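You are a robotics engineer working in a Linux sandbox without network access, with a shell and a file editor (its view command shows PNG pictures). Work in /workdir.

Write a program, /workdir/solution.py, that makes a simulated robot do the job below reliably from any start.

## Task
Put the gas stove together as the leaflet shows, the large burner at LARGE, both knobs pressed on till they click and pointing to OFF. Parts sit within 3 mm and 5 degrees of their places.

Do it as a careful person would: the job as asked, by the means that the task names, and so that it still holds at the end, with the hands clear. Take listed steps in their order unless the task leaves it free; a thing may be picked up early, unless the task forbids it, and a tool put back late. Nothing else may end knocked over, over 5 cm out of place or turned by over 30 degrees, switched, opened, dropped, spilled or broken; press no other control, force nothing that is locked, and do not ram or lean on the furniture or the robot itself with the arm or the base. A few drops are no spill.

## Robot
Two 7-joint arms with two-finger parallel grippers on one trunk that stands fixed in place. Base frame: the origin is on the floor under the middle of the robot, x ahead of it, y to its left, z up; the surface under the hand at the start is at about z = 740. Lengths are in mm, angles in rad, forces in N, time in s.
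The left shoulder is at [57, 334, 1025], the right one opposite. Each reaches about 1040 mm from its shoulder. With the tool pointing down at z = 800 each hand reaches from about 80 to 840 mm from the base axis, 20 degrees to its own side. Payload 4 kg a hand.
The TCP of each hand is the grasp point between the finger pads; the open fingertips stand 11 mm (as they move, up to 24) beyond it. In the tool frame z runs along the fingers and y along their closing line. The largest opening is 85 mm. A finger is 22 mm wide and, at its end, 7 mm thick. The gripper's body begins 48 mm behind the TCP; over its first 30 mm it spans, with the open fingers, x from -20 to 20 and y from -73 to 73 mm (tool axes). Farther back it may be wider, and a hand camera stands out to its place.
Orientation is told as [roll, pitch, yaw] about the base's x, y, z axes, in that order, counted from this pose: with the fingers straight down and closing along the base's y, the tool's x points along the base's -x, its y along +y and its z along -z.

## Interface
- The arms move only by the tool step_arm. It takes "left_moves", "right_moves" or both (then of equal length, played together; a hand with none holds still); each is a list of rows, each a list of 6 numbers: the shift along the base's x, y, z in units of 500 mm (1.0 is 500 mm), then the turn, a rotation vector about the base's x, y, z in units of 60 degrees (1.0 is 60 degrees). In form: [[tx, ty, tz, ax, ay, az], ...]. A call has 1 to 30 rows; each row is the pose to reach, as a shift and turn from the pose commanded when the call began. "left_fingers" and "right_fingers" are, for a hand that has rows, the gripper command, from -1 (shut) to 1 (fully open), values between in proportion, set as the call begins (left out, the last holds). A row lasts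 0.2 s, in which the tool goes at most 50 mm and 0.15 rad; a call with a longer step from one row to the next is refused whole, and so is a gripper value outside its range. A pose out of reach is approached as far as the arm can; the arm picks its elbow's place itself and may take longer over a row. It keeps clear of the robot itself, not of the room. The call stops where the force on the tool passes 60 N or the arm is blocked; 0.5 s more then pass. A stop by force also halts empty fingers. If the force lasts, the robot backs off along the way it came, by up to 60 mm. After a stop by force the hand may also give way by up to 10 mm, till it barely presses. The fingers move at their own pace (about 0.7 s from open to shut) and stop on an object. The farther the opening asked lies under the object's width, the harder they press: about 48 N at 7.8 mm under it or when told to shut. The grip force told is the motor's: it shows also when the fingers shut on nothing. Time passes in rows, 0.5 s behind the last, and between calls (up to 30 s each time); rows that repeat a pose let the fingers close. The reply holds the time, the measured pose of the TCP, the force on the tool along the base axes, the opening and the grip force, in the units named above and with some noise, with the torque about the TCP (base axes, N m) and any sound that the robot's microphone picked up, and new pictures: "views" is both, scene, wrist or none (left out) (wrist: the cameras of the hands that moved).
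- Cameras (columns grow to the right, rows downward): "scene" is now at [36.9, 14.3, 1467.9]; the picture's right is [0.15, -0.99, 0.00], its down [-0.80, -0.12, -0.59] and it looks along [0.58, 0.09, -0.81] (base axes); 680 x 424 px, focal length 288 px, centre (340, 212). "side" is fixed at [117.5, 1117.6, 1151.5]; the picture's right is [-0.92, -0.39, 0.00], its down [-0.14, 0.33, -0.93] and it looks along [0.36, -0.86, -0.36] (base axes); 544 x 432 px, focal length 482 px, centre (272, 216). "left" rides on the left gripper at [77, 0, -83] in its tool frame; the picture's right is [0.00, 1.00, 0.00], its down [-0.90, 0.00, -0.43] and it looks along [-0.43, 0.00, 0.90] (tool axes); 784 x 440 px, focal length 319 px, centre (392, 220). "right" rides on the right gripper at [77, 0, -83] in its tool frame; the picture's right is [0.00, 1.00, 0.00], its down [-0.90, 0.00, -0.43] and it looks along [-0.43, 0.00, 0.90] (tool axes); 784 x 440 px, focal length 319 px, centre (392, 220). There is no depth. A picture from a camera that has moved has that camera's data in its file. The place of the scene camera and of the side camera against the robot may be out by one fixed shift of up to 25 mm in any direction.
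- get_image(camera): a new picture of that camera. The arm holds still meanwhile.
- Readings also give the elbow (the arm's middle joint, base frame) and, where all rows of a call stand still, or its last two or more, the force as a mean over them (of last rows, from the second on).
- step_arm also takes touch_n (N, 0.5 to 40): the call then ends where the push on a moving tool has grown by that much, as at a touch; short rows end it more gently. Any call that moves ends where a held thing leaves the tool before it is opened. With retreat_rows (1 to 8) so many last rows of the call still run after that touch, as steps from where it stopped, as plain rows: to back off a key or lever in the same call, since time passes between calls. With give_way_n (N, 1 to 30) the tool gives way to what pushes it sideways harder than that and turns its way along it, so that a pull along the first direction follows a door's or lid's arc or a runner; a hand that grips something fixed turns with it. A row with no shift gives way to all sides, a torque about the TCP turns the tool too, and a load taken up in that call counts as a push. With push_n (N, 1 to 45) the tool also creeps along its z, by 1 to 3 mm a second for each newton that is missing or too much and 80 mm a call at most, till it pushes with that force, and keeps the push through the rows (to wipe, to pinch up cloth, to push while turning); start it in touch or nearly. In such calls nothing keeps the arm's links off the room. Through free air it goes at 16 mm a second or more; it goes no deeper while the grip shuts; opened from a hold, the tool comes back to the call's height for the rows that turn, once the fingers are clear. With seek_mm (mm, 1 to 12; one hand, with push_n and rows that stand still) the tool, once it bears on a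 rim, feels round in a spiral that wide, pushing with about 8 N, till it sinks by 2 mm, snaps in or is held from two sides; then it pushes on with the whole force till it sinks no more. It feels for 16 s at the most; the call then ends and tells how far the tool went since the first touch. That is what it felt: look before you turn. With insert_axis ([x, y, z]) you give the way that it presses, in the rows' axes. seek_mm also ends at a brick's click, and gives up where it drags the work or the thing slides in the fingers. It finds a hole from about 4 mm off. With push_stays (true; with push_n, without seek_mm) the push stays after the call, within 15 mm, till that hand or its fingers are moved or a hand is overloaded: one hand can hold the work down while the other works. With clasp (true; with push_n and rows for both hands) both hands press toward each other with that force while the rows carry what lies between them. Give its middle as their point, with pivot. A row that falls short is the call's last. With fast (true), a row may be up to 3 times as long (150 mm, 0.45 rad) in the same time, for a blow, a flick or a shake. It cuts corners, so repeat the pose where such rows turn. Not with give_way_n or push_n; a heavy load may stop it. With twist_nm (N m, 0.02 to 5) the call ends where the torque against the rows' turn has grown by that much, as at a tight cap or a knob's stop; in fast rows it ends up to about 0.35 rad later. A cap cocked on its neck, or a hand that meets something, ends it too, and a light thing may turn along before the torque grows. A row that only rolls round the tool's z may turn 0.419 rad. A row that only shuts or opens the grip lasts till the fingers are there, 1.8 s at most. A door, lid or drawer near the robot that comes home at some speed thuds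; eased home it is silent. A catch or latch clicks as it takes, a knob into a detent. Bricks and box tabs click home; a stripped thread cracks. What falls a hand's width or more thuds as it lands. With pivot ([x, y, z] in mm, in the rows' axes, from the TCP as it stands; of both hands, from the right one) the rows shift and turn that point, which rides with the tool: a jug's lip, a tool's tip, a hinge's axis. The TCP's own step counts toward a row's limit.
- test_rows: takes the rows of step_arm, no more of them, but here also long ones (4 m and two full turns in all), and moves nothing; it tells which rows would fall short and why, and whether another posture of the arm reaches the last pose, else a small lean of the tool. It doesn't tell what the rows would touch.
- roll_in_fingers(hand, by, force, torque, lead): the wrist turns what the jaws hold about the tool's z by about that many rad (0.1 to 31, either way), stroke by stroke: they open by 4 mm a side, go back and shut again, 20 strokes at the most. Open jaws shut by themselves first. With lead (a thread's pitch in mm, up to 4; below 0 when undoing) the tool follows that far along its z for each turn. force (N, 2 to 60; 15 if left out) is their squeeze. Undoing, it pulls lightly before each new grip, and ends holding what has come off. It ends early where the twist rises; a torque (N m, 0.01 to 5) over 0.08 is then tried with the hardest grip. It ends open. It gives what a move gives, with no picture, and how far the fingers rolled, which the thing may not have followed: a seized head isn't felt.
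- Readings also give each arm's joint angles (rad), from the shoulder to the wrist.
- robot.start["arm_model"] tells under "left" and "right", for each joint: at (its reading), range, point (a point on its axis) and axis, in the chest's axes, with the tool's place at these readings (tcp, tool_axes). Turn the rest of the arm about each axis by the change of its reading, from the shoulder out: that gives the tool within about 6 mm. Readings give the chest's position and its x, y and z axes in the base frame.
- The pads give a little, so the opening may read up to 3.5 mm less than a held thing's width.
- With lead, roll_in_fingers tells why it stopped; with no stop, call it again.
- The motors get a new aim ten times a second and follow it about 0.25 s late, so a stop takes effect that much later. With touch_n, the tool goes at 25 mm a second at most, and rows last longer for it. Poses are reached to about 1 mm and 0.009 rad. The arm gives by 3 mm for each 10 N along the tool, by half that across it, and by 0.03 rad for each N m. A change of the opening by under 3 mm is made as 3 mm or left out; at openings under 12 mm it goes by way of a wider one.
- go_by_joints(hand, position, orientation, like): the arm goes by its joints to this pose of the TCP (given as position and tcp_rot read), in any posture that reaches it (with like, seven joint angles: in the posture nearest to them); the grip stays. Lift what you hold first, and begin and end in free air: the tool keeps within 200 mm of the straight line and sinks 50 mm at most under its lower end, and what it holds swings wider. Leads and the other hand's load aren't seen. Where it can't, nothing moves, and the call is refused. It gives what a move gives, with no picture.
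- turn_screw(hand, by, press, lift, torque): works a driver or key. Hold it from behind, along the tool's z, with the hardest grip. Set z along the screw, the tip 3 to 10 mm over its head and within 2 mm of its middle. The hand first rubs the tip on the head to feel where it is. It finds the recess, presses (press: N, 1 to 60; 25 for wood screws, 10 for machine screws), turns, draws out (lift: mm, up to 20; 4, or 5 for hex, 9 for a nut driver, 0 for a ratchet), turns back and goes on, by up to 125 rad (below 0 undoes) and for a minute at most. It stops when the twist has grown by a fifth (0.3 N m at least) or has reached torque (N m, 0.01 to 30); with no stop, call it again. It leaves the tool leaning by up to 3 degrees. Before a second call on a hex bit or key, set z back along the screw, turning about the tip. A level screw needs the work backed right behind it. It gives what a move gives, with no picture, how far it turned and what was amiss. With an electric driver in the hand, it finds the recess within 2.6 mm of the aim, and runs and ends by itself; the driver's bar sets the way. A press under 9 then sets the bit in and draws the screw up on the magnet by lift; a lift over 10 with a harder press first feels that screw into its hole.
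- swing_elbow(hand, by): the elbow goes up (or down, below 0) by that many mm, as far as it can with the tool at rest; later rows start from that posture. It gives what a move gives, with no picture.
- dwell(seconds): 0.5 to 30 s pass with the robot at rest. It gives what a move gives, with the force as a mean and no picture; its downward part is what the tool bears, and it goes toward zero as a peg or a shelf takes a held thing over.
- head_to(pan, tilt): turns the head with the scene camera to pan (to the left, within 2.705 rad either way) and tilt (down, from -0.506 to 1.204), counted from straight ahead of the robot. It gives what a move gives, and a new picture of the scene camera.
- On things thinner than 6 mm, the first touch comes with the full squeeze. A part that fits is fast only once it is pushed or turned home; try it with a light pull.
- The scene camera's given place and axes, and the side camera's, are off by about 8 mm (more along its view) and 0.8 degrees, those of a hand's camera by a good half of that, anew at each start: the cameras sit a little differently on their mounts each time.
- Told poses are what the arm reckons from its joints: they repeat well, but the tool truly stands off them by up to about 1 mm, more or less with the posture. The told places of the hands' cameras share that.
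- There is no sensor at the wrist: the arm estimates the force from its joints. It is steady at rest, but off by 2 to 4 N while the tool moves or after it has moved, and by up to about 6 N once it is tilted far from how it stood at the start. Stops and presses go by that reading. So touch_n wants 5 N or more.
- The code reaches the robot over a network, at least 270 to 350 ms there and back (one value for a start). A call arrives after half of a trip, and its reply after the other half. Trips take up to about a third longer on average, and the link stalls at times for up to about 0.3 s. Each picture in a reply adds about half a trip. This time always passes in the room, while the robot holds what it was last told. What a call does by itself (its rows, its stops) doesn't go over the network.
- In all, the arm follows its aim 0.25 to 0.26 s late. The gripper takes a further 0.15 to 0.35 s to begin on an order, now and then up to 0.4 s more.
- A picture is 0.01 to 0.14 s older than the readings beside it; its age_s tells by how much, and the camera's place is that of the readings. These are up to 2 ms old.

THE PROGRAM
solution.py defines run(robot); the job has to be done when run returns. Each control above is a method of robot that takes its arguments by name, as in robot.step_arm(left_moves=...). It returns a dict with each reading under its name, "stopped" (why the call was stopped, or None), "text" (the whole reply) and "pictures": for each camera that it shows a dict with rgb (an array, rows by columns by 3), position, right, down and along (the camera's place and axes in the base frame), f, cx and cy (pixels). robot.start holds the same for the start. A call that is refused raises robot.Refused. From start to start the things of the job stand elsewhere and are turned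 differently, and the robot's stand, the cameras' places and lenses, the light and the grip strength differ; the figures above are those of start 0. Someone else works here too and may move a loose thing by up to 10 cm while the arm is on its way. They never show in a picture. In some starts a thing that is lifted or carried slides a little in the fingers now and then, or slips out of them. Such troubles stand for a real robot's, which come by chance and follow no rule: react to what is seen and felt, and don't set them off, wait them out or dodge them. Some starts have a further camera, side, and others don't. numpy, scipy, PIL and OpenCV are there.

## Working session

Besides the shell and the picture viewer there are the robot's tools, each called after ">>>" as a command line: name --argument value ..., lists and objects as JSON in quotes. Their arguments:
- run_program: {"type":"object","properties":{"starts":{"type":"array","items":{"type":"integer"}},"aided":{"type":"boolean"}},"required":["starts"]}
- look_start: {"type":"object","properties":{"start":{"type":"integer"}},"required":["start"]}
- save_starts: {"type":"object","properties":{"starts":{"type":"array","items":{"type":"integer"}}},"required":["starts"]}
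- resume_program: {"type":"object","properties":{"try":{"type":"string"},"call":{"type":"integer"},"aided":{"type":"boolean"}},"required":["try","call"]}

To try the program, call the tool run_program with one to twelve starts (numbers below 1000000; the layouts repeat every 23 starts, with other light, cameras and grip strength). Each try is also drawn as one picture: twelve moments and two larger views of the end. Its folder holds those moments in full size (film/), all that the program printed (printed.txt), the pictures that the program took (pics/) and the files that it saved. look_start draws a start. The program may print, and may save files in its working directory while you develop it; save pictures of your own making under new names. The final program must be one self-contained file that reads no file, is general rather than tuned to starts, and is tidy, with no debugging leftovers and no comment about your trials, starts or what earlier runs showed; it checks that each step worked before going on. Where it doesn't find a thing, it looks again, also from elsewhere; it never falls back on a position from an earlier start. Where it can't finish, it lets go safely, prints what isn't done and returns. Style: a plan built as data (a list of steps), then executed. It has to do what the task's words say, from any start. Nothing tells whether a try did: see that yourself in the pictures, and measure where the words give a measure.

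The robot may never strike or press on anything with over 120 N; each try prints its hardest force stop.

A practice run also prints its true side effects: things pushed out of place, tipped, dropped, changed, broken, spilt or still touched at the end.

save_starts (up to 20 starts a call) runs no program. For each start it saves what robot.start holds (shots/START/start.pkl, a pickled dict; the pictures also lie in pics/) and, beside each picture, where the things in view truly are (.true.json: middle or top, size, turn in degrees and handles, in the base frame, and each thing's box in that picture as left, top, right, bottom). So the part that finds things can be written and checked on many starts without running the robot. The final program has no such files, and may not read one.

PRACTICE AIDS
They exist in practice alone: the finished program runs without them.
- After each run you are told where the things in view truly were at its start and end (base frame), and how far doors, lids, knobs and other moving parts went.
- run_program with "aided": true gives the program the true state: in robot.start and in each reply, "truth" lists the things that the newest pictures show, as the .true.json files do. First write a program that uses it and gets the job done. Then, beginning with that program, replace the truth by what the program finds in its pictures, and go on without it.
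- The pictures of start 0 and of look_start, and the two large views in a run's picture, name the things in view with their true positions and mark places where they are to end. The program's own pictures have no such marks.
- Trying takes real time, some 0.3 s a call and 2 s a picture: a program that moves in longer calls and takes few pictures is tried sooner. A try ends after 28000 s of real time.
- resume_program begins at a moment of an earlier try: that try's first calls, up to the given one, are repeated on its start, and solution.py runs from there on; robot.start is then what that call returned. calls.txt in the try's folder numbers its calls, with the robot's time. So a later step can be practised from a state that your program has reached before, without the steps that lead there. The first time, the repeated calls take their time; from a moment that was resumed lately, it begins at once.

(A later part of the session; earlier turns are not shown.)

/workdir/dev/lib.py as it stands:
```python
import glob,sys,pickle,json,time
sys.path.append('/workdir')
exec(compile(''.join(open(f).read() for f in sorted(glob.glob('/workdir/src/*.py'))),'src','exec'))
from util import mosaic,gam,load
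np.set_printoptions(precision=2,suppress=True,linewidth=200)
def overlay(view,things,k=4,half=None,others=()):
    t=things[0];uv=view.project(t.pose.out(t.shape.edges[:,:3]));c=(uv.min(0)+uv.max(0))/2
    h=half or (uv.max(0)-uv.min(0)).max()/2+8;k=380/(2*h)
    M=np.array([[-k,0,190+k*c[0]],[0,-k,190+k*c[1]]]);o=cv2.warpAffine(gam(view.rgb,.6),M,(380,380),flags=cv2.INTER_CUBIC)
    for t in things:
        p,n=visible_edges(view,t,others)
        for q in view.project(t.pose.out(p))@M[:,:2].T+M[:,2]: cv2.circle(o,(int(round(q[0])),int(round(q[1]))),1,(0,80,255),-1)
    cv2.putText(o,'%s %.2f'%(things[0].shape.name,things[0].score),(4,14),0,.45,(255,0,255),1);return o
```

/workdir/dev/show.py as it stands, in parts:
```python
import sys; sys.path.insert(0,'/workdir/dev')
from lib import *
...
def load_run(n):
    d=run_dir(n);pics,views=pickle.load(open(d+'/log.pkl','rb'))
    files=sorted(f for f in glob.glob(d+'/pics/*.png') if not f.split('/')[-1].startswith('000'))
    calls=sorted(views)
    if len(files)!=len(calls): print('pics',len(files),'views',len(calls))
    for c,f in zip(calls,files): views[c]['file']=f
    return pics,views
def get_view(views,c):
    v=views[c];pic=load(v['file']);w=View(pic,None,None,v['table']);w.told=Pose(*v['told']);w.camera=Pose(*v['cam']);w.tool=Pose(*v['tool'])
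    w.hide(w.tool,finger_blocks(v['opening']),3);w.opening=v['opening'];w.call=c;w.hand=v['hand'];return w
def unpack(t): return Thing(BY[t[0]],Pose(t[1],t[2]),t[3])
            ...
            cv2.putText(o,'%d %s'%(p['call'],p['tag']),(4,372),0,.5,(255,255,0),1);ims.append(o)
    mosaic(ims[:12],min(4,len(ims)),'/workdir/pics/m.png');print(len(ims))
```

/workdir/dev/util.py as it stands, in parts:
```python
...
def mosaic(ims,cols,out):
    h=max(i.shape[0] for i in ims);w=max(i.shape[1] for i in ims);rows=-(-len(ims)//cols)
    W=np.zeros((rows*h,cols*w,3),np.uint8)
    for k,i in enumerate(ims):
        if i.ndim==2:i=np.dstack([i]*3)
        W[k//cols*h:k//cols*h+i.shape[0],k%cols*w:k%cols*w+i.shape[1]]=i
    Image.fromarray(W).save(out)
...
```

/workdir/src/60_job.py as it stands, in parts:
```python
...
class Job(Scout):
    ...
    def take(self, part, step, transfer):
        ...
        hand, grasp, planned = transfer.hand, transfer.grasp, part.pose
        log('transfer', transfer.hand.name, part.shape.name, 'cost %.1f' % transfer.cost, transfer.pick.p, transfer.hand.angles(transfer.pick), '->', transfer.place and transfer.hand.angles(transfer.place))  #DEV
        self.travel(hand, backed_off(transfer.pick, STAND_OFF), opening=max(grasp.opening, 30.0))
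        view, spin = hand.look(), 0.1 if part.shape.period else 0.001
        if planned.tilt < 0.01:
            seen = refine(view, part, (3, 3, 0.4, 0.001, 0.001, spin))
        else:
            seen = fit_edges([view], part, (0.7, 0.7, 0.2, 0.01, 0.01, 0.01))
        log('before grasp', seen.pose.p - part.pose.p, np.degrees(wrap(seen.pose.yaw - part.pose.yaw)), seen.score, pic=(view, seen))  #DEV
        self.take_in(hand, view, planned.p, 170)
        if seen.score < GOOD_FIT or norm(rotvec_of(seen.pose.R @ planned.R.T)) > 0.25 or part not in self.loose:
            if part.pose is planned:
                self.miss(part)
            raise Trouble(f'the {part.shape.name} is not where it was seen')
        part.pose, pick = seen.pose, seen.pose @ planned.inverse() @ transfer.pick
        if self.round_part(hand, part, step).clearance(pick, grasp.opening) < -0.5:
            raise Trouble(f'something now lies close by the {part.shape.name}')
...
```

>>> run_program --starts '[12,13,14,15,16,17,18,19,20,21,22,10]'

```text
start 12: the program ran to its end; ended at 825 s after 360 calls; force stops 0; side effects: none; picture: runs/016_start12/film.png
truly, at the start (base frame, mm): gas stove middle [513.0, 104.0, 785.0], turned -87.0 degrees; drip tray middle [388.0, 509.0, 747.0], turned -66.0 degrees; large burner cup middle [348.0, 682.0, 757.0], turned 9.0 degrees; large flame ring middle [608.0, -510.0, 747.0], turned -80.0 degrees; centre burner middle [810.0, 298.0, 757.0], turned 162.0 degrees; pan support middle [620.0, 486.0, 773.0], turned -84.0 degrees; large burner lid middle [597.0, 719.0, 745.0], turned 133.0 degrees; knob ring middle [703.0, 643.0, 744.0], turned 120.0 degrees; drip tray middle [402.0, -317.0, 747.0], turned -84.0 degrees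; small burner cup middle [348.0, -528.0, 757.0], turned 174.0 degrees; small flame ring middle [479.0, 673.0, 747.0], turned 170.0 degrees; centre burner middle [725.0, -323.0, 757.0], turned -132.0 degrees; pan support middle [597.0, -279.0, 773.0], turned -90.0 degrees; small burner lid middle [448.0, -493.0, 745.0], turned -164.0 degrees; knob ring middle [833.0, -293.0, 744.0], turned -113.0 degrees; stove knob middle [806.0, 564.0, 754.0], turned -27.0 degrees
truly, at the end (base frame, mm): gas stove middle [513.0, 104.0, 785.0], turned -87.0 degrees; drip tray middle [522.0, 239.0, 817.0], turned -61.0 degrees; large burner cup middle [522.0, 240.0, 830.0], turned 15.0 degrees; large flame ring middle [522.0, 240.0, 839.0], turned -77.0 degrees; centre burner middle [522.0, 240.0, 849.0], turned 151.0 degrees; pan support middle [522.0, 239.0, 843.0], turned -87.0 degrees; large burner lid middle [523.0, 240.0, 846.0], turned 136.0 degrees; knob ring middle [384.0, 157.0, 814.0], turned -147.0 degrees; drip tray middle [538.0, -29.0, 817.0], turned -98.0 degrees; small burner cup middle [538.0, -29.0, 830.0], turned 177.0 degrees; small flame ring middle [538.0, -29.0, 839.0], turned 173.0 degrees; centre burner middle [538.0, -29.0, 849.0], turned -128.0 degrees; pan support middle [538.0, -30.0, 843.0], turned -87.0 degrees; small burner lid middle [538.0, -30.0, 846.0], turned -162.0 degrees; knob ring middle [391.0, 37.0, 814.0], turned -96.0 degrees; stove knob middle [384.0, 157.0, 832.0], turned -87.0 degrees
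At the large burner cup at LARGE: the large burner cup slipped out of the fingers.
The stove is put together.

start 13: the program ran to its end; ended at 783 s after 344 calls; force stops 0; side effects: none; picture: runs/016_start13/film.png
truly, at the start (base frame, mm): gas stove middle [462.0, 50.0, 785.0], turned -90.0 degrees; drip tray middle [325.0, 406.0, 747.0], turned 87.0 degrees; large burner cup middle [345.0, 647.0, 757.0], turned 35.0 degrees; large flame ring middle [598.0, -540.0, 747.0], turned 67.0 degrees; centre burner middle [691.0, 336.0, 757.0], turned 175.0 degrees; pan support middle [524.0, 421.0, 773.0], turned -86.0 degrees; large burner lid middle [613.0, 604.0, 745.0], turned -107.0 degrees; knob ring middle [488.0, 580.0, 744.0], turned 105.0 degrees; drip tray middle [324.0, -313.0, 747.0], turned -91.0 degrees; small burner cup middle [281.0, -496.0, 757.0], turned 44.0 degrees; small flame ring middle [499.0, 669.0, 747.0], turned 177.0 degrees; centre burner middle [551.0, -260.0, 757.0], turned 115.0 degrees; pan support middle [530.0, -381.0, 773.0], turned 90.0 degrees; small burner lid middle [394.0, -444.0, 745.0], turned 109.0 degrees; knob ring middle [734.0, -238.0, 744.0], turned 111.0 degrees; stove knob middle [696.0, 461.0, 754.0], turned 115.0 degrees
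truly, at the end (base frame, mm): gas stove middle [462.0, 50.0, 785.0], turned -90.0 degrees; drip tray middle [480.0, 185.0, 817.0], turned 87.0 degrees; large burner cup middle [480.0, 186.0, 830.0], turned 36.0 degrees; large flame ring middle [480.0, 186.0, 839.0], turned 67.0 degrees; centre burner middle [480.0, 185.0, 849.0], turned 175.0 degrees; pan support middle [480.0, 185.0, 843.0], turned -90.0 degrees; large burner lid middle [481.0, 186.0, 846.0], turned -107.0 degrees; knob ring middle [337.0, 110.0, 814.0], turned 105.0 degrees; drip tray middle [480.0, -84.0, 817.0], turned -133.0 degrees; small burner cup middle [480.0, -85.0, 830.0], turned 43.0 degrees; small flame ring middle [481.0, -85.0, 839.0], turned 177.0 degrees; centre burner middle [480.0, -85.0, 849.0], turned 115.0 degrees; pan support middle [480.0, -84.0, 843.0], turned 90.0 degrees; small burner lid middle [481.0, -85.0, 846.0], turned 110.0 degrees; knob ring middle [337.0, -10.0, 814.0], turned 21.0 degrees; stove knob middle [337.0, 110.0, 832.0], turned -91.0 degrees
At the large burner cup at LARGE: the large burner cup is not where it was seen.
The stove is put together.

start 14: the program ran to its end; ended at 834 s after 363 calls; force stops 0; side effects: none; picture: runs/016_start14/film.png
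truly, at the start (base frame, mm): gas stove middle [500.0, -11.0, 785.0], turned -93.0 degrees; drip tray middle [376.0, 395.0, 747.0], turned -85.0 degrees; large burner cup middle [430.0, 542.0, 757.0], turned -119.0 degrees; large flame ring middle [380.0, -524.0, 747.0], turned 90.0 degrees; centre burner middle [753.0, 326.0, 757.0], turned 139.0 degrees; pan support middle [573.0, 387.0, 773.0], turned -91.0 degrees; large burner lid middle [871.0, 472.0, 745.0], turned 96.0 degrees; knob ring middle [848.0, 378.0, 744.0], turned 51.0 degrees; drip tray middle [386.0, -385.0, 747.0], turned -85.0 degrees; small burner cup middle [556.0, -622.0, 757.0], turned 142.0 degrees; small flame ring middle [686.0, 573.0, 747.0], turned -25.0 degrees; centre burner middle [735.0, -324.0, 757.0], turned 98.0 degrees; pan support middle [591.0, -403.0, 773.0], turned -105.0 degrees; small burner lid middle [657.0, -566.0, 745.0], turned -174.0 degrees; knob ring middle [863.0, -247.0, 744.0], turned -91.0 degrees; stove knob middle [604.0, 526.0, 754.0], turned -32.0 degrees
truly, at the end (base frame, mm): gas stove middle [500.0, -11.0, 785.0], turned -93.0 degrees; drip tray middle [523.0, 122.0, 817.0], turned -83.0 degrees; large burner cup middle [523.0, 122.0, 830.0], turned -123.0 degrees; large flame ring middle [524.0, 121.0, 839.0], turned 87.0 degrees; centre burner middle [524.0, 122.0, 849.0], turned 132.0 degrees; pan support middle [523.0, 122.0, 843.0], turned -93.0 degrees; large burner lid middle [523.0, 121.0, 846.0], turned 93.0 degrees; knob ring middle [377.0, 54.0, 814.0], turned -162.0 degrees; drip tray middle [511.0, -147.0, 817.0], turned -86.0 degrees; small burner cup middle [511.0, -147.0, 830.0], turned 139.0 degrees; small flame ring middle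 [511.0, -147.0, 839.0], turned -29.0 degrees; centre burner middle [511.0, -147.0, 849.0], turned 96.0 degrees; pan support middle [512.0, -147.0, 843.0], turned -93.0 degrees; small burner lid middle [511.0, -147.0, 846.0], turned -177.0 degrees; knob ring middle [372.0, -66.0, 814.0], turned -124.0 degrees; stove knob middle [377.0, 55.0, 832.0], turned -92.0 degrees
At the small burner lid at SMALL: the fingers did not get hold of the small burner lid.
The stove is put together.

start 15: the program ran to its end; ended at 963 s after 424 calls; force stops 0; side effects: none; picture: runs/016_start15/film.png
truly, at the start (base frame, mm): gas stove middle [508.0, 42.0, 785.0], turned -88.0 degrees; drip tray middle [392.0, 451.0, 747.0], turned -13.0 degrees; large burner cup middle [684.0, 614.0, 757.0], turned -23.0 degrees; large flame ring middle [593.0, -508.0, 747.0], turned -155.0 degrees; centre burner middle [761.0, 360.0, 757.0], turned -159.0 degrees; pan support middle [595.0, 428.0, 773.0], turned -90.0 degrees; large burner lid middle [844.0, 392.0, 745.0], turned 47.0 degrees; knob ring middle [749.0, 438.0, 744.0], turned -71.0 degrees; drip tray middle [399.0, -339.0, 747.0], turned -86.0 degrees; small burner cup middle [458.0, -537.0, 757.0], turned -96.0 degrees; small flame ring middle [458.0, 597.0, 747.0], turned -99.0 degrees; centre burner middle [790.0, -331.0, 757.0], turned 137.0 degrees; pan support middle [592.0, -322.0, 773.0], turned -89.0 degrees; small burner lid middle [714.0, -549.0, 745.0], turned -9.0 degrees; knob ring middle [883.0, -357.0, 744.0], turned 96.0 degrees; stove knob middle [531.0, 551.0, 754.0], turned -11.0 degrees
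truly, at the end (base frame, mm): gas stove middle [508.0, 42.0, 785.0], turned -88.0 degrees; drip tray middle [521.0, 178.0, 817.0], turned -9.0 degrees; large burner cup middle [522.0, 178.0, 830.0], turned -21.0 degrees; large flame ring middle [522.0, 178.0, 839.0], turned -137.0 degrees; centre burner middle [522.0, 178.0, 849.0], turned -154.0 degrees; pan support middle [521.0, 178.0, 843.0], turned -88.0 degrees; large burner lid middle [522.0, 178.0, 846.0], turned 33.0 degrees; knob ring middle [380.0, 99.0, 814.0], turned -64.0 degrees; drip tray middle [529.0, -92.0, 817.0], turned -82.0 degrees; small burner cup middle [529.0, -92.0, 830.0], turned -94.0 degrees; small flame ring middle [528.0, -92.0, 839.0], turned -101.0 degrees; centre burner middle [528.0, -91.0, 849.0], turned 139.0 degrees; pan support middle [529.0, -92.0, 843.0], turned -88.0 degrees; small burner lid middle [529.0, -92.0, 846.0], turned -7.0 degrees; knob ring middle [384.0, -22.0, 814.0], turned 82.0 degrees; stove knob middle [380.0, 99.0, 832.0], turned -88.0 degrees
At the large burner cup at LARGE: the large burner cup is not where it was seen.
At the large flame ring at LARGE: the large flame ring slipped out of the fingers.
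At the small flame ring at SMALL: the small flame ring slipped out of the fingers.
At the knob ring at LARGE: the knob ring slipped out of the fingers.
The stove is put together.

start 16: the program ran to its end; ended at 812 s after 344 calls; force stops 0; side effects: none; picture: runs/016_start16/film.png
truly, at the start (base frame, mm): gas stove middle [462.0, 0.0, 785.0], turned -90.0 degrees; drip tray middle [358.0, 371.0, 747.0], turned 176.0 degrees; large burner cup middle [319.0, 525.0, 757.0], turned 159.0 degrees; large flame ring middle [695.0, -600.0, 747.0], turned 146.0 degrees; centre burner middle [678.0, 309.0, 757.0], turned -29.0 degrees; pan support middle [545.0, 378.0, 773.0], turned -90.0 degrees; large burner lid middle [593.0, 614.0, 745.0], turned 67.0 degrees; knob ring middle [710.0, 450.0, 744.0], turned 134.0 degrees; drip tray middle [333.0, -366.0, 747.0], turned -94.0 degrees; small burner cup middle [522.0, -627.0, 757.0], turned 127.0 degrees; small flame ring middle [450.0, 560.0, 747.0], turned -101.0 degrees; centre burner middle [826.0, -223.0, 757.0], turned 144.0 degrees; pan support middle [577.0, -376.0, 773.0], turned -87.0 degrees; small burner lid middle [308.0, -518.0, 745.0], turned 99.0 degrees; knob ring middle [850.0, -433.0, 744.0], turned 64.0 degrees; stove knob middle [761.0, 598.0, 754.0], turned -51.0 degrees
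truly, at the end (base frame, mm): gas stove middle [463.0, 0.0, 785.0], turned -90.0 degrees; drip tray middle [479.0, 135.0, 817.0], turned -179.0 degrees; large burner cup middle [479.0, 135.0, 830.0], turned 158.0 degrees; large flame ring middle [480.0, 135.0, 839.0], turned 147.0 degrees; centre burner middle [480.0, 135.0, 849.0], turned -30.0 degrees; pan support middle [479.0, 135.0, 843.0], turned -90.0 degrees; large burner lid middle [479.0, 134.0, 846.0], turned 66.0 degrees; knob ring middle [336.0, 60.0, 814.0], turned 134.0 degrees; drip tray middle [481.0, -134.0, 817.0], turned -95.0 degrees; small burner cup middle [480.0, -135.0, 830.0], turned 127.0 degrees; small flame ring middle [480.0, -135.0, 839.0], turned -101.0 degrees; centre burner middle [481.0, -136.0, 849.0], turned 175.0 degrees; pan support middle [481.0, -134.0, 843.0], turned -90.0 degrees; small burner lid middle [480.0, -136.0, 846.0], turned 100.0 degrees; knob ring middle [336.0, -60.0, 814.0], turned -87.0 degrees; stove knob middle [337.0, 60.0, 832.0], turned -88.0 degrees
The stove is put together.

start 17: the program ran to its end; ended at 885 s after 389 calls; force stops 0; side effects: none; picture: runs/016_start17/film.png
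truly, at the start (base frame, mm): gas stove middle [462.0, 0.0, 785.0], turned -90.0 degrees; drip tray middle [322.0, 378.0, 747.0], turned -106.0 degrees; large burner cup middle [296.0, 584.0, 757.0], turned -119.0 degrees; large flame ring middle [446.0, -569.0, 747.0], turned -32.0 degrees; centre burner middle [745.0, 284.0, 757.0], turned -16.0 degrees; pan support middle [533.0, 364.0, 773.0], turned -94.0 degrees; large burner lid middle [692.0, 600.0, 745.0], turned 7.0 degrees; knob ring middle [845.0, 306.0, 744.0], turned 70.0 degrees; drip tray middle [318.0, -364.0, 747.0], turned -174.0 degrees; small burner cup middle [630.0, -606.0, 757.0], turned 45.0 degrees; small flame ring middle [478.0, 542.0, 747.0], turned 38.0 degrees; centre burner middle [723.0, -429.0, 757.0], turned 167.0 degrees; pan support middle [529.0, -379.0, 773.0], turned -73.0 degrees; small burner lid middle [329.0, -628.0, 745.0], turned 135.0 degrees; knob ring middle [787.0, -380.0, 744.0], turned -160.0 degrees; stove knob middle [579.0, 521.0, 754.0], turned -122.0 degrees
truly, at the end (base frame, mm): gas stove middle [463.0, 0.0, 785.0], turned -90.0 degrees; drip tray middle [480.0, 135.0, 817.0], turned -103.0 degrees; large burner cup middle [479.0, 135.0, 830.0], turned -119.0 degrees; large flame ring middle [479.0, 135.0, 839.0], turned -25.0 degrees; centre burner middle [479.0, 135.0, 849.0], turned -16.0 degrees; pan support middle [480.0, 135.0, 843.0], turned -90.0 degrees; large burner lid middle [479.0, 135.0, 846.0], turned 7.0 degrees; knob ring middle [337.0, 60.0, 814.0], turned -140.0 degrees; drip tray middle [480.0, -135.0, 817.0], turned -170.0 degrees; small burner cup middle [481.0, -135.0, 830.0], turned 45.0 degrees; small flame ring middle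 [481.0, -136.0, 839.0], turned 37.0 degrees; centre burner middle [481.0, -135.0, 849.0], turned 167.0 degrees; pan support middle [480.0, -134.0, 843.0], turned -90.0 degrees; small burner lid middle [481.0, -136.0, 846.0], turned 135.0 degrees; knob ring middle [336.0, -60.0, 814.0], turned 80.0 degrees; stove knob middle [337.0, 60.0, 832.0], turned -89.0 degrees
At the large flame ring at LARGE: the large flame ring slipped out of the fingers.
At the large flame ring at LARGE: the large flame ring slipped out of the fingers.
The stove is put together.

start 18: the program ran to its end; ended at 963 s after 406 calls; force stops 0; side effects: none; picture: runs/016_start18/film.png
truly, at the start (base frame, mm): gas stove middle [467.0, -2.0, 785.0], turned -97.0 degrees; drip tray middle [325.0, 425.0, 747.0], turned -9.0 degrees; large burner cup middle [384.0, 586.0, 757.0], turned -106.0 degrees; large flame ring middle [381.0, -509.0, 747.0], turned -93.0 degrees; centre burner middle [700.0, 272.0, 757.0], turned 42.0 degrees; pan support middle [545.0, 378.0, 773.0], turned -90.0 degrees; large burner lid middle [783.0, 335.0, 745.0], turned 46.0 degrees; knob ring middle [693.0, 510.0, 744.0], turned -38.0 degrees; drip tray middle [361.0, -375.0, 747.0], turned -87.0 degrees; small burner cup middle [339.0, -602.0, 757.0], turned 34.0 degrees; small flame ring middle [488.0, 553.0, 747.0], turned -57.0 degrees; centre burner middle [760.0, -358.0, 757.0], turned 103.0 degrees; pan support middle [549.0, -399.0, 773.0], turned -94.0 degrees; small burner lid middle [511.0, -580.0, 745.0], turned -41.0 degrees; knob ring middle [796.0, -472.0, 744.0], turned 52.0 degrees; stove knob middle [573.0, 505.0, 754.0], turned 145.0 degrees
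truly, at the end (base frame, mm): gas stove middle [467.0, -2.0, 785.0], turned -97.0 degrees; drip tray middle [500.0, 130.0, 817.0], turned 2.0 degrees; large burner cup middle [501.0, 130.0, 830.0], turned -113.0 degrees; large flame ring middle [501.0, 130.0, 839.0], turned -100.0 degrees; centre burner middle [500.0, 130.0, 849.0], turned 35.0 degrees; pan support middle [499.0, 129.0, 843.0], turned -97.0 degrees; large burner lid middle [501.0, 130.0, 846.0], turned 39.0 degrees; knob ring middle [349.0, 72.0, 814.0], turned -30.0 degrees; drip tray middle [470.0, -139.0, 817.0], turned -63.0 degrees; small burner cup middle [470.0, -138.0, 830.0], turned 27.0 degrees; small flame ring middle [470.0, -138.0, 839.0], turned -65.0 degrees; centre burner middle [470.0, -138.0, 849.0], turned 97.0 degrees; pan support middle [470.0, -138.0, 843.0], turned -97.0 degrees; small burner lid middle [471.0, -138.0, 846.0], turned -33.0 degrees; knob ring middle [335.0, -47.0, 814.0], turned 54.0 degrees; stove knob middle [350.0, 72.0, 832.0], turned -96.0 degrees
At the large burner lid at LARGE: the large burner lid slipped out of the fingers.
At the small burner lid at SMALL: the small burner lid slipped out of the fingers.
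The stove is put together.

start 19: the program ran to its end; ended at 765 s after 342 calls; force stops 0; side effects: none; picture: runs/016_start19/film.png
truly, at the start (base frame, mm): gas stove middle [469.0, 55.0, 785.0], turned -91.0 degrees; drip tray middle [374.0, 419.0, 747.0], turned -99.0 degrees; large burner cup middle [416.0, 601.0, 757.0], turned 93.0 degrees; large flame ring middle [483.0, -503.0, 747.0], turned 110.0 degrees; centre burner middle [700.0, 392.0, 757.0], turned -146.0 degrees; pan support middle [577.0, 427.0, 773.0], turned -95.0 degrees; large burner lid middle [778.0, 328.0, 745.0], turned 79.0 degrees; knob ring middle [505.0, 647.0, 744.0], turned -120.0 degrees; drip tray middle [385.0, -320.0, 747.0], turned -98.0 degrees; small burner cup middle [576.0, -478.0, 757.0], turned 102.0 degrees; small flame ring middle [674.0, 590.0, 747.0], turned 104.0 degrees; centre burner middle [750.0, -252.0, 757.0], turned -25.0 degrees; pan support middle [606.0, -330.0, 773.0], turned -93.0 degrees; small burner lid middle [372.0, -518.0, 745.0], turned 29.0 degrees; knob ring middle [658.0, -587.0, 744.0], turned -139.0 degrees; stove knob middle [815.0, 537.0, 754.0], turned -76.0 degrees
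truly, at the end (base frame, mm): gas stove middle [469.0, 55.0, 785.0], turned -91.0 degrees; drip tray middle [488.0, 190.0, 817.0], turned -102.0 degrees; large burner cup middle [488.0, 191.0, 830.0], turned 92.0 degrees; large flame ring middle [489.0, 191.0, 839.0], turned 109.0 degrees; centre burner middle [488.0, 190.0, 849.0], turned -147.0 degrees; pan support middle [488.0, 189.0, 843.0], turned -91.0 degrees; large burner lid middle [489.0, 191.0, 846.0], turned 77.0 degrees; knob ring middle [344.0, 117.0, 814.0], turned -121.0 degrees; drip tray middle [485.0, -80.0, 817.0], turned -101.0 degrees; small burner cup middle [484.0, -79.0, 830.0], turned 102.0 degrees; small flame ring middle [484.0, -80.0, 839.0], turned 103.0 degrees; centre burner middle [484.0, -80.0, 849.0], turned -22.0 degrees; pan support middle [486.0, -80.0, 843.0], turned -90.0 degrees; small burner lid middle [484.0, -80.0, 846.0], turned 29.0 degrees; knob ring middle [342.0, -3.0, 814.0], turned -139.0 degrees; stove knob middle [344.0, 117.0, 832.0], turned -88.0 degrees
The stove is put together.

start 20: the program ran to its end; ended at 789 s after 346 calls; force stops 0; side effects: none; picture: runs/016_start20/film.png
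truly, at the start (base frame, mm): gas stove middle [514.0, 1.0, 785.0], turned -91.0 degrees; drip tray middle [366.0, 402.0, 747.0], turned -118.0 degrees; large burner cup middle [461.0, 575.0, 757.0], turned 90.0 degrees; large flame ring middle [419.0, -619.0, 747.0], turned -114.0 degrees; centre burner middle [823.0, 176.0, 757.0], turned 69.0 degrees; pan support middle [608.0, 391.0, 773.0], turned -89.0 degrees; large burner lid middle [761.0, 514.0, 745.0], turned -91.0 degrees; knob ring middle [915.0, 292.0, 744.0], turned -19.0 degrees; drip tray middle [382.0, -370.0, 747.0], turned 12.0 degrees; small burner cup middle [607.0, -560.0, 757.0], turned -105.0 degrees; small flame ring middle [745.0, 354.0, 747.0], turned 62.0 degrees; centre burner middle [756.0, -370.0, 757.0], turned -27.0 degrees; pan support middle [594.0, -370.0, 773.0], turned -93.0 degrees; small burner lid middle [425.0, -521.0, 745.0], turned 77.0 degrees; knob ring middle [511.0, -519.0, 744.0], turned 163.0 degrees; stove knob middle [610.0, 588.0, 754.0], turned 66.0 degrees
truly, at the end (base frame, mm): gas stove middle [514.0, 1.0, 785.0], turned -91.0 degrees; drip tray middle [534.0, 136.0, 817.0], turned -119.0 degrees; large burner cup middle [535.0, 136.0, 830.0], turned 89.0 degrees; large flame ring middle [535.0, 136.0, 839.0], turned -115.0 degrees; centre burner middle [535.0, 136.0, 849.0], turned 68.0 degrees; pan support middle [534.0, 135.0, 843.0], turned -91.0 degrees; large burner lid middle [535.0, 136.0, 846.0], turned -92.0 degrees; knob ring middle [390.0, 63.0, 814.0], turned -4.0 degrees; drip tray middle [529.0, -135.0, 817.0], turned 10.0 degrees; small burner cup middle [530.0, -134.0, 830.0], turned -106.0 degrees; small flame ring middle [530.0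, -134.0, 839.0], turned 76.0 degrees; centre burner middle [530.0, -133.0, 849.0], turned -28.0 degrees; pan support middle [529.0, -134.0, 843.0], turned -91.0 degrees; small burner lid middle [530.0, -134.0, 846.0], turned 76.0 degrees; knob ring middle [387.0, -57.0, 814.0], turned 162.0 degrees; stove knob middle [390.0, 63.0, 832.0], turned -90.0 degrees
The stove is put together.

start 21: the program ran to its end; ended at 1067 s after 469 calls; force stops 0; side effects: none; picture: runs/016_start21/film.png
truly, at the start (base frame, mm): gas stove middle [462.0, 50.0, 785.0], turned -90.0 degrees; drip tray middle [346.0, 423.0, 747.0], turned -94.0 degrees; large burner cup middle [330.0, 655.0, 757.0], turned -75.0 degrees; large flame ring middle [583.0, -456.0, 747.0], turned 53.0 degrees; centre burner middle [727.0, 333.0, 757.0], turned 166.0 degrees; pan support middle [539.0, 441.0, 773.0], turned -92.0 degrees; large burner lid middle [760.0, 511.0, 745.0], turned -179.0 degrees; knob ring middle [746.0, 399.0, 744.0], turned 135.0 degrees; drip tray middle [325.0, -315.0, 747.0], turned -96.0 degrees; small burner cup middle [367.0, -566.0, 757.0], turned -132.0 degrees; small flame ring middle [475.0, 634.0, 747.0], turned -71.0 degrees; centre burner middle [666.0, -185.0, 757.0], turned -40.0 degrees; pan support middle [607.0, -308.0, 773.0], turned 89.0 degrees; small burner lid middle [464.0, -517.0, 745.0], turned -46.0 degrees; knob ring middle [831.0, -323.0, 744.0], turned -67.0 degrees; stove knob middle [668.0, 556.0, 754.0], turned -6.0 degrees
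truly, at the end (base frame, mm): gas stove middle [463.0, 50.0, 785.0], turned -90.0 degrees; drip tray middle [481.0, 185.0, 817.0], turned -96.0 degrees; large burner cup middle [481.0, 185.0, 830.0], turned -75.0 degrees; large flame ring middle [481.0, 186.0, 839.0], turned 53.0 degrees; centre burner middle [481.0, 185.0, 849.0], turned 170.0 degrees; pan support middle [480.0, 185.0, 843.0], turned -90.0 degrees; large burner lid middle [481.0, 185.0, 846.0], turned -175.0 degrees; knob ring middle [337.0, 110.0, 814.0], turned 135.0 degrees; drip tray middle [481.0, -85.0, 817.0], turned -91.0 degrees; small burner cup middle [480.0, -85.0, 830.0], turned -132.0 degrees; small flame ring middle [480.0, -85.0, 839.0], turned -67.0 degrees; centre burner middle [479.0, -85.0, 849.0], turned -41.0 degrees; pan support middle [481.0, -84.0, 843.0], turned 90.0 degrees; small burner lid middle [480.0, -85.0, 846.0], turned -46.0 degrees; knob ring middle [337.0, -10.0, 814.0], turned -66.0 degrees; stove knob middle [337.0, 110.0, 832.0], turned -90.0 degrees
At the drip tray at LARGE: the drip tray slipped out of the fingers.
At the knob at LARGE: the knob slipped out of the fingers.
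The stove is put together.

start 22: the program ran to its end; ended at 815 s after 345 calls; force stops 0; side effects: none; picture: runs/016_start22/film.png
truly, at the start (base frame, mm): gas stove middle [528.0, 49.0, 785.0], turned -95.0 degrees; drip tray middle [384.0, 430.0, 747.0], turned -100.0 degrees; large burner cup middle [512.0, 584.0, 757.0], turned 174.0 degrees; large flame ring middle [347.0, -515.0, 747.0], turned 114.0 degrees; centre burner middle [818.0, 358.0, 757.0], turned -148.0 degrees; pan support middle [595.0, 428.0, 773.0], turned -90.0 degrees; large burner lid middle [386.0, 580.0, 745.0], turned -68.0 degrees; knob ring middle [781.0, 557.0, 744.0], turned 84.0 degrees; drip tray middle [366.0, -330.0, 747.0], turned -90.0 degrees; small burner cup middle [468.0, -473.0, 757.0], turned 24.0 degrees; small flame ring middle [603.0, 635.0, 747.0], turned 12.0 degrees; centre burner middle [696.0, -397.0, 757.0], turned 115.0 degrees; pan support middle [575.0, -329.0, 773.0], turned -92.0 degrees; small burner lid middle [690.0, -480.0, 745.0], turned -179.0 degrees; knob ring middle [761.0, -353.0, 744.0], turned -7.0 degrees; stove knob middle [774.0, 477.0, 754.0], turned -16.0 degrees
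truly, at the end (base frame, mm): gas stove middle [528.0, 49.0, 785.0], turned -95.0 degrees; drip tray middle [558.0, 182.0, 817.0], turned -91.0 degrees; large burner cup middle [557.0, 182.0, 830.0], turned 169.0 degrees; large flame ring middle [557.0, 183.0, 839.0], turned 80.0 degrees; centre burner middle [557.0, 183.0, 849.0], turned -152.0 degrees; pan support middle [557.0, 183.0, 843.0], turned -94.0 degrees; large burner lid middle [557.0, 183.0, 846.0], turned -73.0 degrees; knob ring middle [409.0, 119.0, 814.0], turned -160.0 degrees; drip tray middle [534.0, -87.0, 817.0], turned -92.0 degrees; small burner cup middle [534.0, -87.0, 830.0], turned 20.0 degrees; small flame ring middle [535.0, -88.0, 839.0], turned 7.0 degrees; centre burner middle [534.0, -88.0, 849.0], turned 110.0 degrees; pan support middle [535.0, -87.0, 843.0], turned -95.0 degrees; small burner lid middle [535.0, -88.0, 846.0], turned 176.0 degrees; knob ring middle [398.0, 0.0, 814.0], turned -12.0 degrees; stove knob middle [408.0, 119.0, 832.0], turned -95.0 degrees
The stove is put together.

start 10: the program ran to its end; ended at 799 s after 349 calls; force stops 0; side effects: none; picture: runs/016_start10/film.png
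truly, at the start (base frame, mm): gas stove middle [505.0, 48.0, 785.0], turned -89.0 degrees; drip tray middle [395.0, 417.0, 747.0], turned -172.0 degrees; large burner cup middle [409.0, 621.0, 757.0], turned 63.0 degrees; large flame ring middle [526.0, -533.0, 747.0], turned -162.0 degrees; centre burner middle [781.0, 348.0, 757.0], turned -35.0 degrees; pan support middle [587.0, 467.0, 773.0], turned -84.0 degrees; large burner lid middle [556.0, 629.0, 745.0], turned 70.0 degrees; knob ring middle [865.0, 312.0, 744.0], turned -144.0 degrees; drip tray middle [364.0, -346.0, 747.0], turned -89.0 degrees; small burner cup middle [362.0, -479.0, 757.0], turned 82.0 degrees; small flame ring middle [300.0, 561.0, 747.0], turned -1.0 degrees; centre burner middle [703.0, -255.0, 757.0], turned -93.0 degrees; pan support middle [555.0, -338.0, 773.0], turned -78.0 degrees; small burner lid middle [731.0, -346.0, 745.0], turned 24.0 degrees; knob ring middle [776.0, -256.0, 744.0], turned -127.0 degrees; stove knob middle [779.0, 527.0, 754.0], turned -27.0 degrees
truly, at the end (base frame, mm): gas stove middle [505.0, 48.0, 785.0], turned -89.0 degrees; drip tray middle [521.0, 183.0, 817.0], turned -171.0 degrees; large burner cup middle [521.0, 183.0, 830.0], turned 64.0 degrees; large flame ring middle [521.0, 183.0, 839.0], turned -161.0 degrees; centre burner middle [521.0, 183.0, 849.0], turned -34.0 degrees; pan support middle [522.0, 182.0, 843.0], turned -89.0 degrees; large burner lid middle [521.0, 183.0, 846.0], turned 71.0 degrees; knob ring middle [379.0, 105.0, 814.0], turned 52.0 degrees; drip tray middle [525.0, -86.0, 817.0], turned -87.0 degrees; small burner cup middle [525.0, -87.0, 830.0], turned 83.0 degrees; small flame ring middle [526.0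, -87.0, 839.0], turned 0.0 degrees; centre burner middle [525.0, -86.0, 849.0], turned -91.0 degrees; pan support middle [524.0, -86.0, 843.0], turned -89.0 degrees; small burner lid middle [526.0, -86.0, 846.0], turned 26.0 degrees; knob ring middle [381.0, -14.0, 814.0], turned -141.0 degrees; stove knob middle [379.0, 106.0, 832.0], turned -88.0 degrees
At the drip tray at LARGE: the drip tray is not where it was seen.
The stove is put together.
```

```bash
cd /workdir; cp -r src backup/src_016; for d in runs/016*; do echo "== $d"; grep -E "TROUBLE|examine|put down|sought|left the tool|look_from|held wide|lower and|REFUSED|fall short|no route" $d/log.txt | cut -c1-170; done
```

```text
== runs/016_start10
[62 148s] TROUBLE the drip tray is not where it was seen
== runs/016_start12
[89 200s]    > step_arm stopped in row 3 (left hand): the held thing left the tool; the commanded pose is now the measured one
[89 200s] TROUBLE the large burner cup slipped out of the fingers
[101 229s] examine large burner cup [340.12 681.11 740.14] [338.45 682.51 756.67] tilt 0.20 0.84
== runs/016_start13
[86 188s] TROUBLE the large burner cup is not where it was seen
== runs/016_start14
[198 436s] TROUBLE the fingers did not get hold of the small burner lid
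[209 465s] examine small burner lid [ 573.41 -534.25  739.94] [ 570.97 -534.78  744.68] tilt 0.12 0.85
== runs/016_start15
[88 197s] TROUBLE the large burner cup is not where it was seen
[135 297s] sought [-1.47  3.7  -3.42] [1.1 1.1 0.6] 25.20
[162 350s]    > step_arm stopped in row 4 (right hand): the held thing left the tool; the commanded pose is now the measured one
[162 350s] TROUBLE the large flame ring slipped out of the fingers
[174 379s] examine large flame ring [ 601.13 -500.15  739.73] [ 599.86 -501.95  747.28] tilt 0.09 0.96
[198 434s]    > step_arm stopped in row 3 (left hand): the held thing left the tool; the commanded pose is now the measured one
[198 434s] TROUBLE the small flame ring slipped out of the fingers
[210 462s] examine small flame ring [466.13 596.87 739.83] [465.91 595.16 746.72] tilt 0.29 0.95
[296 658s]    > step_arm stopped in row 3 (left hand): the held thing left the tool; the commanded pose is now the measured one
[296 658s] TROUBLE the knob ring slipped out of the fingers
[311 698s] examine knob ring [749.   438.4  739.83] [748.61 437.97 743.58] tilt 0.73 0.91
== runs/016_start16
== runs/016_start17
[153 330s]    > step_arm heard: thud | stopped in row 8 (right hand): the held thing left the tool; the commanded pose is now the measured one
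[153 330s] TROUBLE the large flame ring slipped out of the fingers
[167 366s] examine large flame ring [ 446.28 -563.74  740.14] [ 446.55 -561.63  747.48] tilt 0.11 0.96
[175 382s]    > step_arm stopped in row 4 (right hand): the held thing left the tool; the commanded pose is now the measured one
[175 382s] TROUBLE the large flame ring slipped out of the fingers
[189 417s] examine large flame ring [ 446.51 -561.52  740.14] [ 446.4  -560.29  747.42] tilt 0.15 0.96
== runs/016_start18
[122 279s] held wide [-1.34 -0.24  1.1 ] [ 0.31 -1.1   0.  ] 0.63
[196 447s]    > step_arm stopped in row 3 (left hand): the held thing left the tool; the commanded pose is now the measured one
[196 447s] TROUBLE the large burner lid slipped out of the fingers
[210 485s] examine large burner lid [785.6  329.51 739.44] [785.83 330.43 743.83] tilt 0.46 0.91
[233 537s]    > step_arm stopped in row 3 (right hand): the held thing left the tool; the commanded pose is now the measured one
[233 537s] TROUBLE the small burner lid slipped out of the fingers
[245 569s] examine small burner lid [ 527.68 -580.08  740.84] [ 526.39 -577.42  745.05] tilt 0.31 0.81
== runs/016_start19
== runs/016_start20
== runs/016_start21
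[61 134s]    > step_arm stopped in row 6 (left hand): the held thing left the tool; the commanded pose is now the measured one
[61 134s] TROUBLE the drip tray slipped out of the fingers
[74 168s] examine drip tray [351.78 450.92 739.74] [357.29 441.58 747.02] tilt 0.03 0.93
[138 309s]    > test_rows left hand would fall short: row 3, 4, 5, 6, 7 (row 3: joint 7 at its end (1 is at the shoulder); short by 36.0 mm and 1.361 rad; another posture
[139 309s]    > test_rows left hand would fall short: row 4, 5, 6, 7, 8 (row 4: joint 7 at its end (1 is at the shoulder); short by 20.0 mm and 1.117 rad; another posture
[303 682s]    > step_arm heard: thud | stopped in row 16 (left hand): the held thing left the tool; the commanded pose is now the measured one
[303 682s] TROUBLE the knob slipped out of the fingers
[317 721s] examine knob [455.87 350.1  739.74] [459.34 350.31 752.86] tilt 129.06 0.77
[327 742s] put down [468.26 495.59 770.65] [ 0.   -0.67  2.59] lean 3.14
[340 767s] put down [446.49 514.45 768.39] [-0.    1.05  2.36] lean 1.30
[354 808s] examine knob [476.   488.16 739.74] [477.71 485.72 752.94] tilt 128.86 0.73
[363 830s] held wide [-2.51  0.12  0.93] [ -0.74 -35.28  -2.28] 0.58
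[364 830s] put down [448.65 518.48 772.93] [-0.07  1.07  2.03] lean 1.10
[378 870s] examine knob [448.   516.16 739.74] [448.5  517.12 753.7 ] tilt 0.58 0.82
[379 870s]    > test_rows left hand would fall short: row 7, 8, 9 (row 7: joint 6, 7 at its end (1 is at the shoulder); short by 5.0 mm and 0.157 rad; another posture of 
[380 870s]    > test_rows left hand would fall short: row 7, 8, 9 (row 7: joint 6, 7 at its end (1 is at the shoulder); short by 6.0 mm and 0.209 rad; another posture of 
[381 870s]    > test_rows left hand would fall short: row 7, 8, 9 (row 7: joint 6, 7 at its end (1 is at the shoulder); short by 4.0 mm and 0.122 rad; another posture of 
[382 870s]    > test_rows left hand would fall short: row 7, 8 (row 7: joint 6, 7 at its end (1 is at the shoulder); short by 14.0 mm and 0.524 rad; another posture of th
[383 870s]    > test_rows left hand would fall short: row 7, 8 (row 7: joint 6, 7 at its end (1 is at the shoulder); short by 4.0 mm and 0.14 rad; another posture of the 
[384 870s]    > test_rows left hand would fall short: row 3, 4, 8, 9, 10 (row 3: joint 6, 7 at its end (1 is at the shoulder); short by 1.0 mm and 0.419 rad; another post
[385 870s]    > test_rows left hand would fall short: row 7, 8 (row 7: joint 6, 7 at its end (1 is at the shoulder); short by 13.0 mm and 0.489 rad; another posture of th
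[386 870s]    > test_rows left hand would fall short: row 7, 8 (row 7: joint 6, 7 at its end (1 is at the shoulder); short by 12.0 mm and 0.401 rad; another posture of th
[387 870s]    > test_rows left hand would fall short: row 3, 4, 8, 9, 10 (row 3: joint 6, 7 at its end (1 is at the shoulder); short by 0.0 mm and 0.401 rad; another post
[388 870s]    > test_rows left hand would fall short: row 7, 8 (row 7: joint 6, 7 at its end (1 is at the shoulder); short by 9.0 mm and 0.297 rad; another posture of the
[389 870s]    > test_rows left hand would fall short: row 7, 8, 9 (row 7: the arm would meet the robot's body; short by 20.0 mm and 0.785 rad; another posture of the arm 
[390 870s]    > test_rows left hand would fall short: row 7, 8 (row 7: joint 6, 7 at its end (1 is at the shoulder); short by 8.0 mm and 0.262 rad; another posture of the
[391 870s]    > test_rows left hand would fall short: row 7 (row 7: joint 6, 7 at its end (1 is at the shoulder); short by 3.0 mm and 0.087 rad; another posture of the ar
== runs/016_start22
```

```bash
cd /workdir; for d in runs/016*; do echo "== $d"; awk '/===== the knob at/{p=1} p' $d/log.txt | grep -E "check|pressed|down|held level" | grep -v "twist 0.00" | sed -E 's/^\[[0-9]+ [0-9]+s\] //' | awk '/^held/{printf "held(%s) ", $(NF-1); next} /^down/{printf "down(%s %s %s) ", $2,$3,$4; next} /^pressed/{printf "P(%s %s) ", $2, $NF; next} {printf "c%s(%s) ", $2,$NF}'; echo; done
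```

```text
== runs/016_start10
held(-1.65]) down([ 0.5 -0.48) c1(0.83) P(25.00 True) c1(0.92) held(-0.15]) down([ 0.33 -0.52) c1(0.93) P(25.00 False) P(40.00 True) c1(0.81) c2(0.20) c2(0.09) c2(1.09) c2(0.13) 
== runs/016_start12
held(0.73]) down([ 0.66 -0.23) c1(0.81) P(25.00 True) c1(0.23) held(-0.77]) down([-0.13 0.1 0.02]) c1(1.70) P(25.00 True) c1(0.92) c2(0.13) c2(0.23) c2(0.70) c2(1.13) 
== runs/016_start13
held(-1.81]) down([-0.17 -0.77 0.49]) c1(0.17) P(25.00 True) c1(2.84) held(0.63]) down([0.4 0.35 0.39]) c1(0.31) P(25.00 False) P(40.00 True) c1(0.30) c2(0.15) c2(0.35) c2(1.43) c2(1.29) 
== runs/016_start14
held(]) down([-0.27 -0.19 0.6) c1(2.22) P(25.00 True) c1(0.06) held(-2.27]) down([0.07 0.13 0.65]) c1(0.95) P(25.00 True) c1(0.51) c2(0.14) c2(0.10) c2(0.36) c2(0.32) 
== runs/016_start15
held(-1.06]) down([ 0.63 -0.21) c1(0.34) P(25.00 True) c1(0.15) held(2.52]) down([0.12 0.12 0.89]) c1(3.35) P(25.00 False) P(40.00 True) c1(3.59) c3(1.82) c2(0.13) c2(0.21) c2(0.07) c2(2.49) 
== runs/016_start16
held(-0.02]) down([ 0.01 -0.05) c1(0.01) P(25.00 True) c1(0.08) held(-0.33]) down([ 0.4 -0.05) c1(1.14) P(25.00 True) c1(1.21) c2(0.10) c2(0.01) c2(0.49) c2(0.65) 
== runs/016_start17
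held(1.11]) down([0.62 0.07 0.37]) c1(0.04) P(25.00 False) P(40.00 True) c1(0.44) held(0.33]) down([0.4 0.26 0.52]) c1(0.75) P(25.00 True) c1(0.63) c2(0.22) c2(0.13) c2(1.01) c2(1.11) 
== runs/016_start18
held(-1.78]) down([-0.01 0.28 -0.02]) c1(0.11) P(25.00 False) P(40.00 True) c1(0.04) held(-1.09]) down([ 0.27 -0.42) c1(2.31) P(25.00 False) P(40.00 True) c1(1.16) c2(0.04) c2(0.07) c2(0.49) c2(0.29) 
== runs/016_start19
held(2.71]) held(0.37]) down([-0. 0.48 0.8) c1(2.96) P(25.00 False) P(40.00 True) c1(2.25) held(0.37]) down([ 0.21 -0.17) c1(1.90) P(25.00 True) c1(2.36) c2(0.19) c2(2.12) c2(0.63) 
== runs/016_start20
held(]) down([0.16 0.15 1.24]) c1(2.60) P(25.00 True) c1(1.06) held(0.78]) down([0.81 0.3 1.91]) c1(2.77) P(25.00 True) c1(2.30) c2(0.03) c2(0.01) c2(1.30) c2(2.01) 
== runs/016_start21
held(-0.11]) cdown(3.14) down([ 0.74 0.61) held(-0.76]) cdown(1.30) down([ 0.31 -0.05) held(2.71]) cdown(1.10) down([ 0.45 -0.08) held(-2.53]) held(-0.07]) down([-0.27 -0.31 0.01]) c1(2.01) P(25.00 False) P(40.00 True) c1(1.32) held(1.94]) down([0.49 0.65 0.3) c1(0.81) P(25.00 False) P(40.00 True) c1(0.31) c2(0.31) c2(0.13) c2(0.67) c2(0.01) 
== runs/016_start22
held(-2.31]) down([-0.06 -0.15 0.69]) c1(0.42) P(25.00 True) c1(0.34) held(1.44]) down([ 0.71 -0.01) c1(0.42) P(25.00 True) c1(1.98) c2(0.21) c2(0.26) c2(0.07) c2(0.56) 
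```

```bash
cd /workdir; for r in 15 19 20; do awk '/===== the knob at/{p=1} p' runs/016_start$r/log.txt | grep -E "transfer|before|held|check" | grep -v "twist 0.00" | head -11| cut -c1-170; echo; done
cat > /tmp/v.py <<'E'
import sys; sys.path.insert(0,'/workdir/dev')
from show import *
ims=[]
for n,k in (('16.15',1),('16.19',0),('16.20',1)):
    pics,views=load_run(n)
    ps=[p for p in pics if p['thing'][0]=='knob' and p['tag'] in('before grasp','held','check')]
    idx=[i for i,p in enumerate(ps) if p['tag']=='before grasp'][k]
    for p in ps[idx:idx+4]:
        o=overlay(get_view(views,p['call']),[unpack(p['thing'])],others=[unpack(t) for t in p['others']])
        cv2.putText(o,'%s %d %s'%(n,p['call'],p['tag']),(4,372),0,.5,(255,255,0),1);ims.append(o)
mosaic(ims,4,'/workdir/pics/m.png')
E
python3 /tmp/v.py
```

```text
[345 778s] transfer left knob cost 0.8 [531.65 550.92 766.62] [ 0.   -0.    2.44] -> [0.   0.   1.08]
[347 782s] before grasp [-0.06 -0.28  0.09] -1.40 0.91
[354 798s] held level [-0.64 -0.01  1.2 ] 0.89 free [-0.59  0.01  1.26] [-0.06  0.39 -1.06] 0.87
[359 808s] check 1 [-0.07 -0.06 -0.  ] 0.85 free [ 0.36 -0.45  0.43] 1.52 0.83 twist 0.34
[366 820s] check 1 [-0.11 -0.17 -0.01] 0.87 free [ 0.41  0.03 -0.99] 0.90 0.88 twist 0.15
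[368 824s] transfer right knob cost 0.6 [ 732.18 -448.05  766.51] [ 0.   -0.   -1.68] -> [ 0.    0.   -1.02]
[370 830s] before grasp [-0.16  0.37 -0.12] 1.38 0.85
[377 846s] held level [-1.25 -0.02  0.19] 0.94 free [-1.23 -0.05  0.58] [0.14 1.   2.52] 0.94
[382 856s] check 1 [0.2  0.25 0.01] 0.81 free [-0.01  0.61  1.08] 0.80 0.87 twist 3.35
[391 874s] check 1 [-0.07  0.21  0.  ] 0.82 free [-0.03  0.25  0.37] 0.88 0.92 twist 3.59
[398 891s] check 3 [ 0.14 -0.09 -0.  ] 0.88 free [ 0.09  0.1  -0.09] 0.80 0.89 twist 1.82

[268 592s] transfer left knob cost 2.5 [811.75 532.44 766.22] [-0.   -0.27  0.76] -> [ 0.   -0.27  0.51]
[270 598s] before grasp [-0.03  1.23 -0.48] 0.08 0.91
[277 615s] held level [0.44 0.03 0.99] 0.76 free [-0.21  0.31  1.47] [ 0.31 -0.79  2.71] 0.76
[279 618s] held level [-0.35  0.34  0.1 ] 0.74 free [-0.68  0.38  0.32] [ 0.24 -0.69  0.37] 0.81
[284 628s] check 1 [ 0.36 -0.23 -0.  ] 0.93 free [ 0.33 -0.15 -0.09] 0.30 0.94 twist 2.96
[293 645s] check 1 [-0.28 -0.35 -0.  ] 0.81 free [-0.18 -0.52 -0.33] 1.04 0.83 twist 2.25
[295 649s] transfer right knob cost 0.6 [ 675.26 -504.3   766.71] [ 0.   -0.   -1.76] -> [ 0.    0.   -1.06]
[297 654s] before grasp [ 0.36 -1.3  -0.23] 0.70 0.78
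[304 670s] held level [-1.44 -0.32  1.09] 0.80 free [-1.45 -0.29  1.48] [-0.09  0.92  0.37] 0.76
[309 681s] check 1 [ 0.15 -0.09 -0.  ] 0.78 free [ 0.27 -0.13  0.22] 1.35 0.82 twist 1.90
[316 693s] check 1 [-0.23 -0.54  0.  ] 0.78 free [ 0.14 -0.23 -0.99] 2.28 0.82 twist 2.36

[275 616s] transfer left knob cost 1.2 [607.9  588.58 766.32] [-0.    0.    3.76] -> [0.   0.   1.03]
[277 623s] before grasp [ 1.96 -0.01  0.15] 0.07 0.94
[284 640s] held level [-1.2  -0.03  1.14] 0.91 free [-1.19 -0.02  1.43] [0.04 0.74 0.1 ] 0.91
[289 651s] check 1 [0.43 0.71 0.01] 0.86 free [0.32 0.19 1.53] 1.13 0.94 twist 2.60
[296 663s] check 1 [0.27 0.05 0.  ] 0.90 free [ 0.42 -0.27  0.55] 1.03 0.94 twist 1.06
[298 667s] transfer right knob cost 3.2 [ 795.55 -535.76  765.22] [ 0.    0.27 -2.48] -> [ 0.    0.27 -3.42]
[300 672s] before grasp [ 0.16  0.44 -0.07] -3.19 0.87
[307 690s] held level [ 0.5  -0.54  0.21] 0.87 free [ 0.43 -0.43  0.11] [-0.52 -0.46  0.78] 0.91
[312 700s] check 1 [0.8  0.16 0.01] 0.88 free [1.22 0.22 2.38] 0.52 0.91 twist 2.77
[319 713s] check 1 [ 0.4  -0.11  0.  ] 0.91 free [ 0.33 -0.06  0.23] 0.64 0.94 twist 2.30
[329 740s] check 2 [ 0.41 -0.32 -0.06] 0.84 free [ 0.44 -0.31 -0.54] 0.22 0.83 twist 0.03
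```

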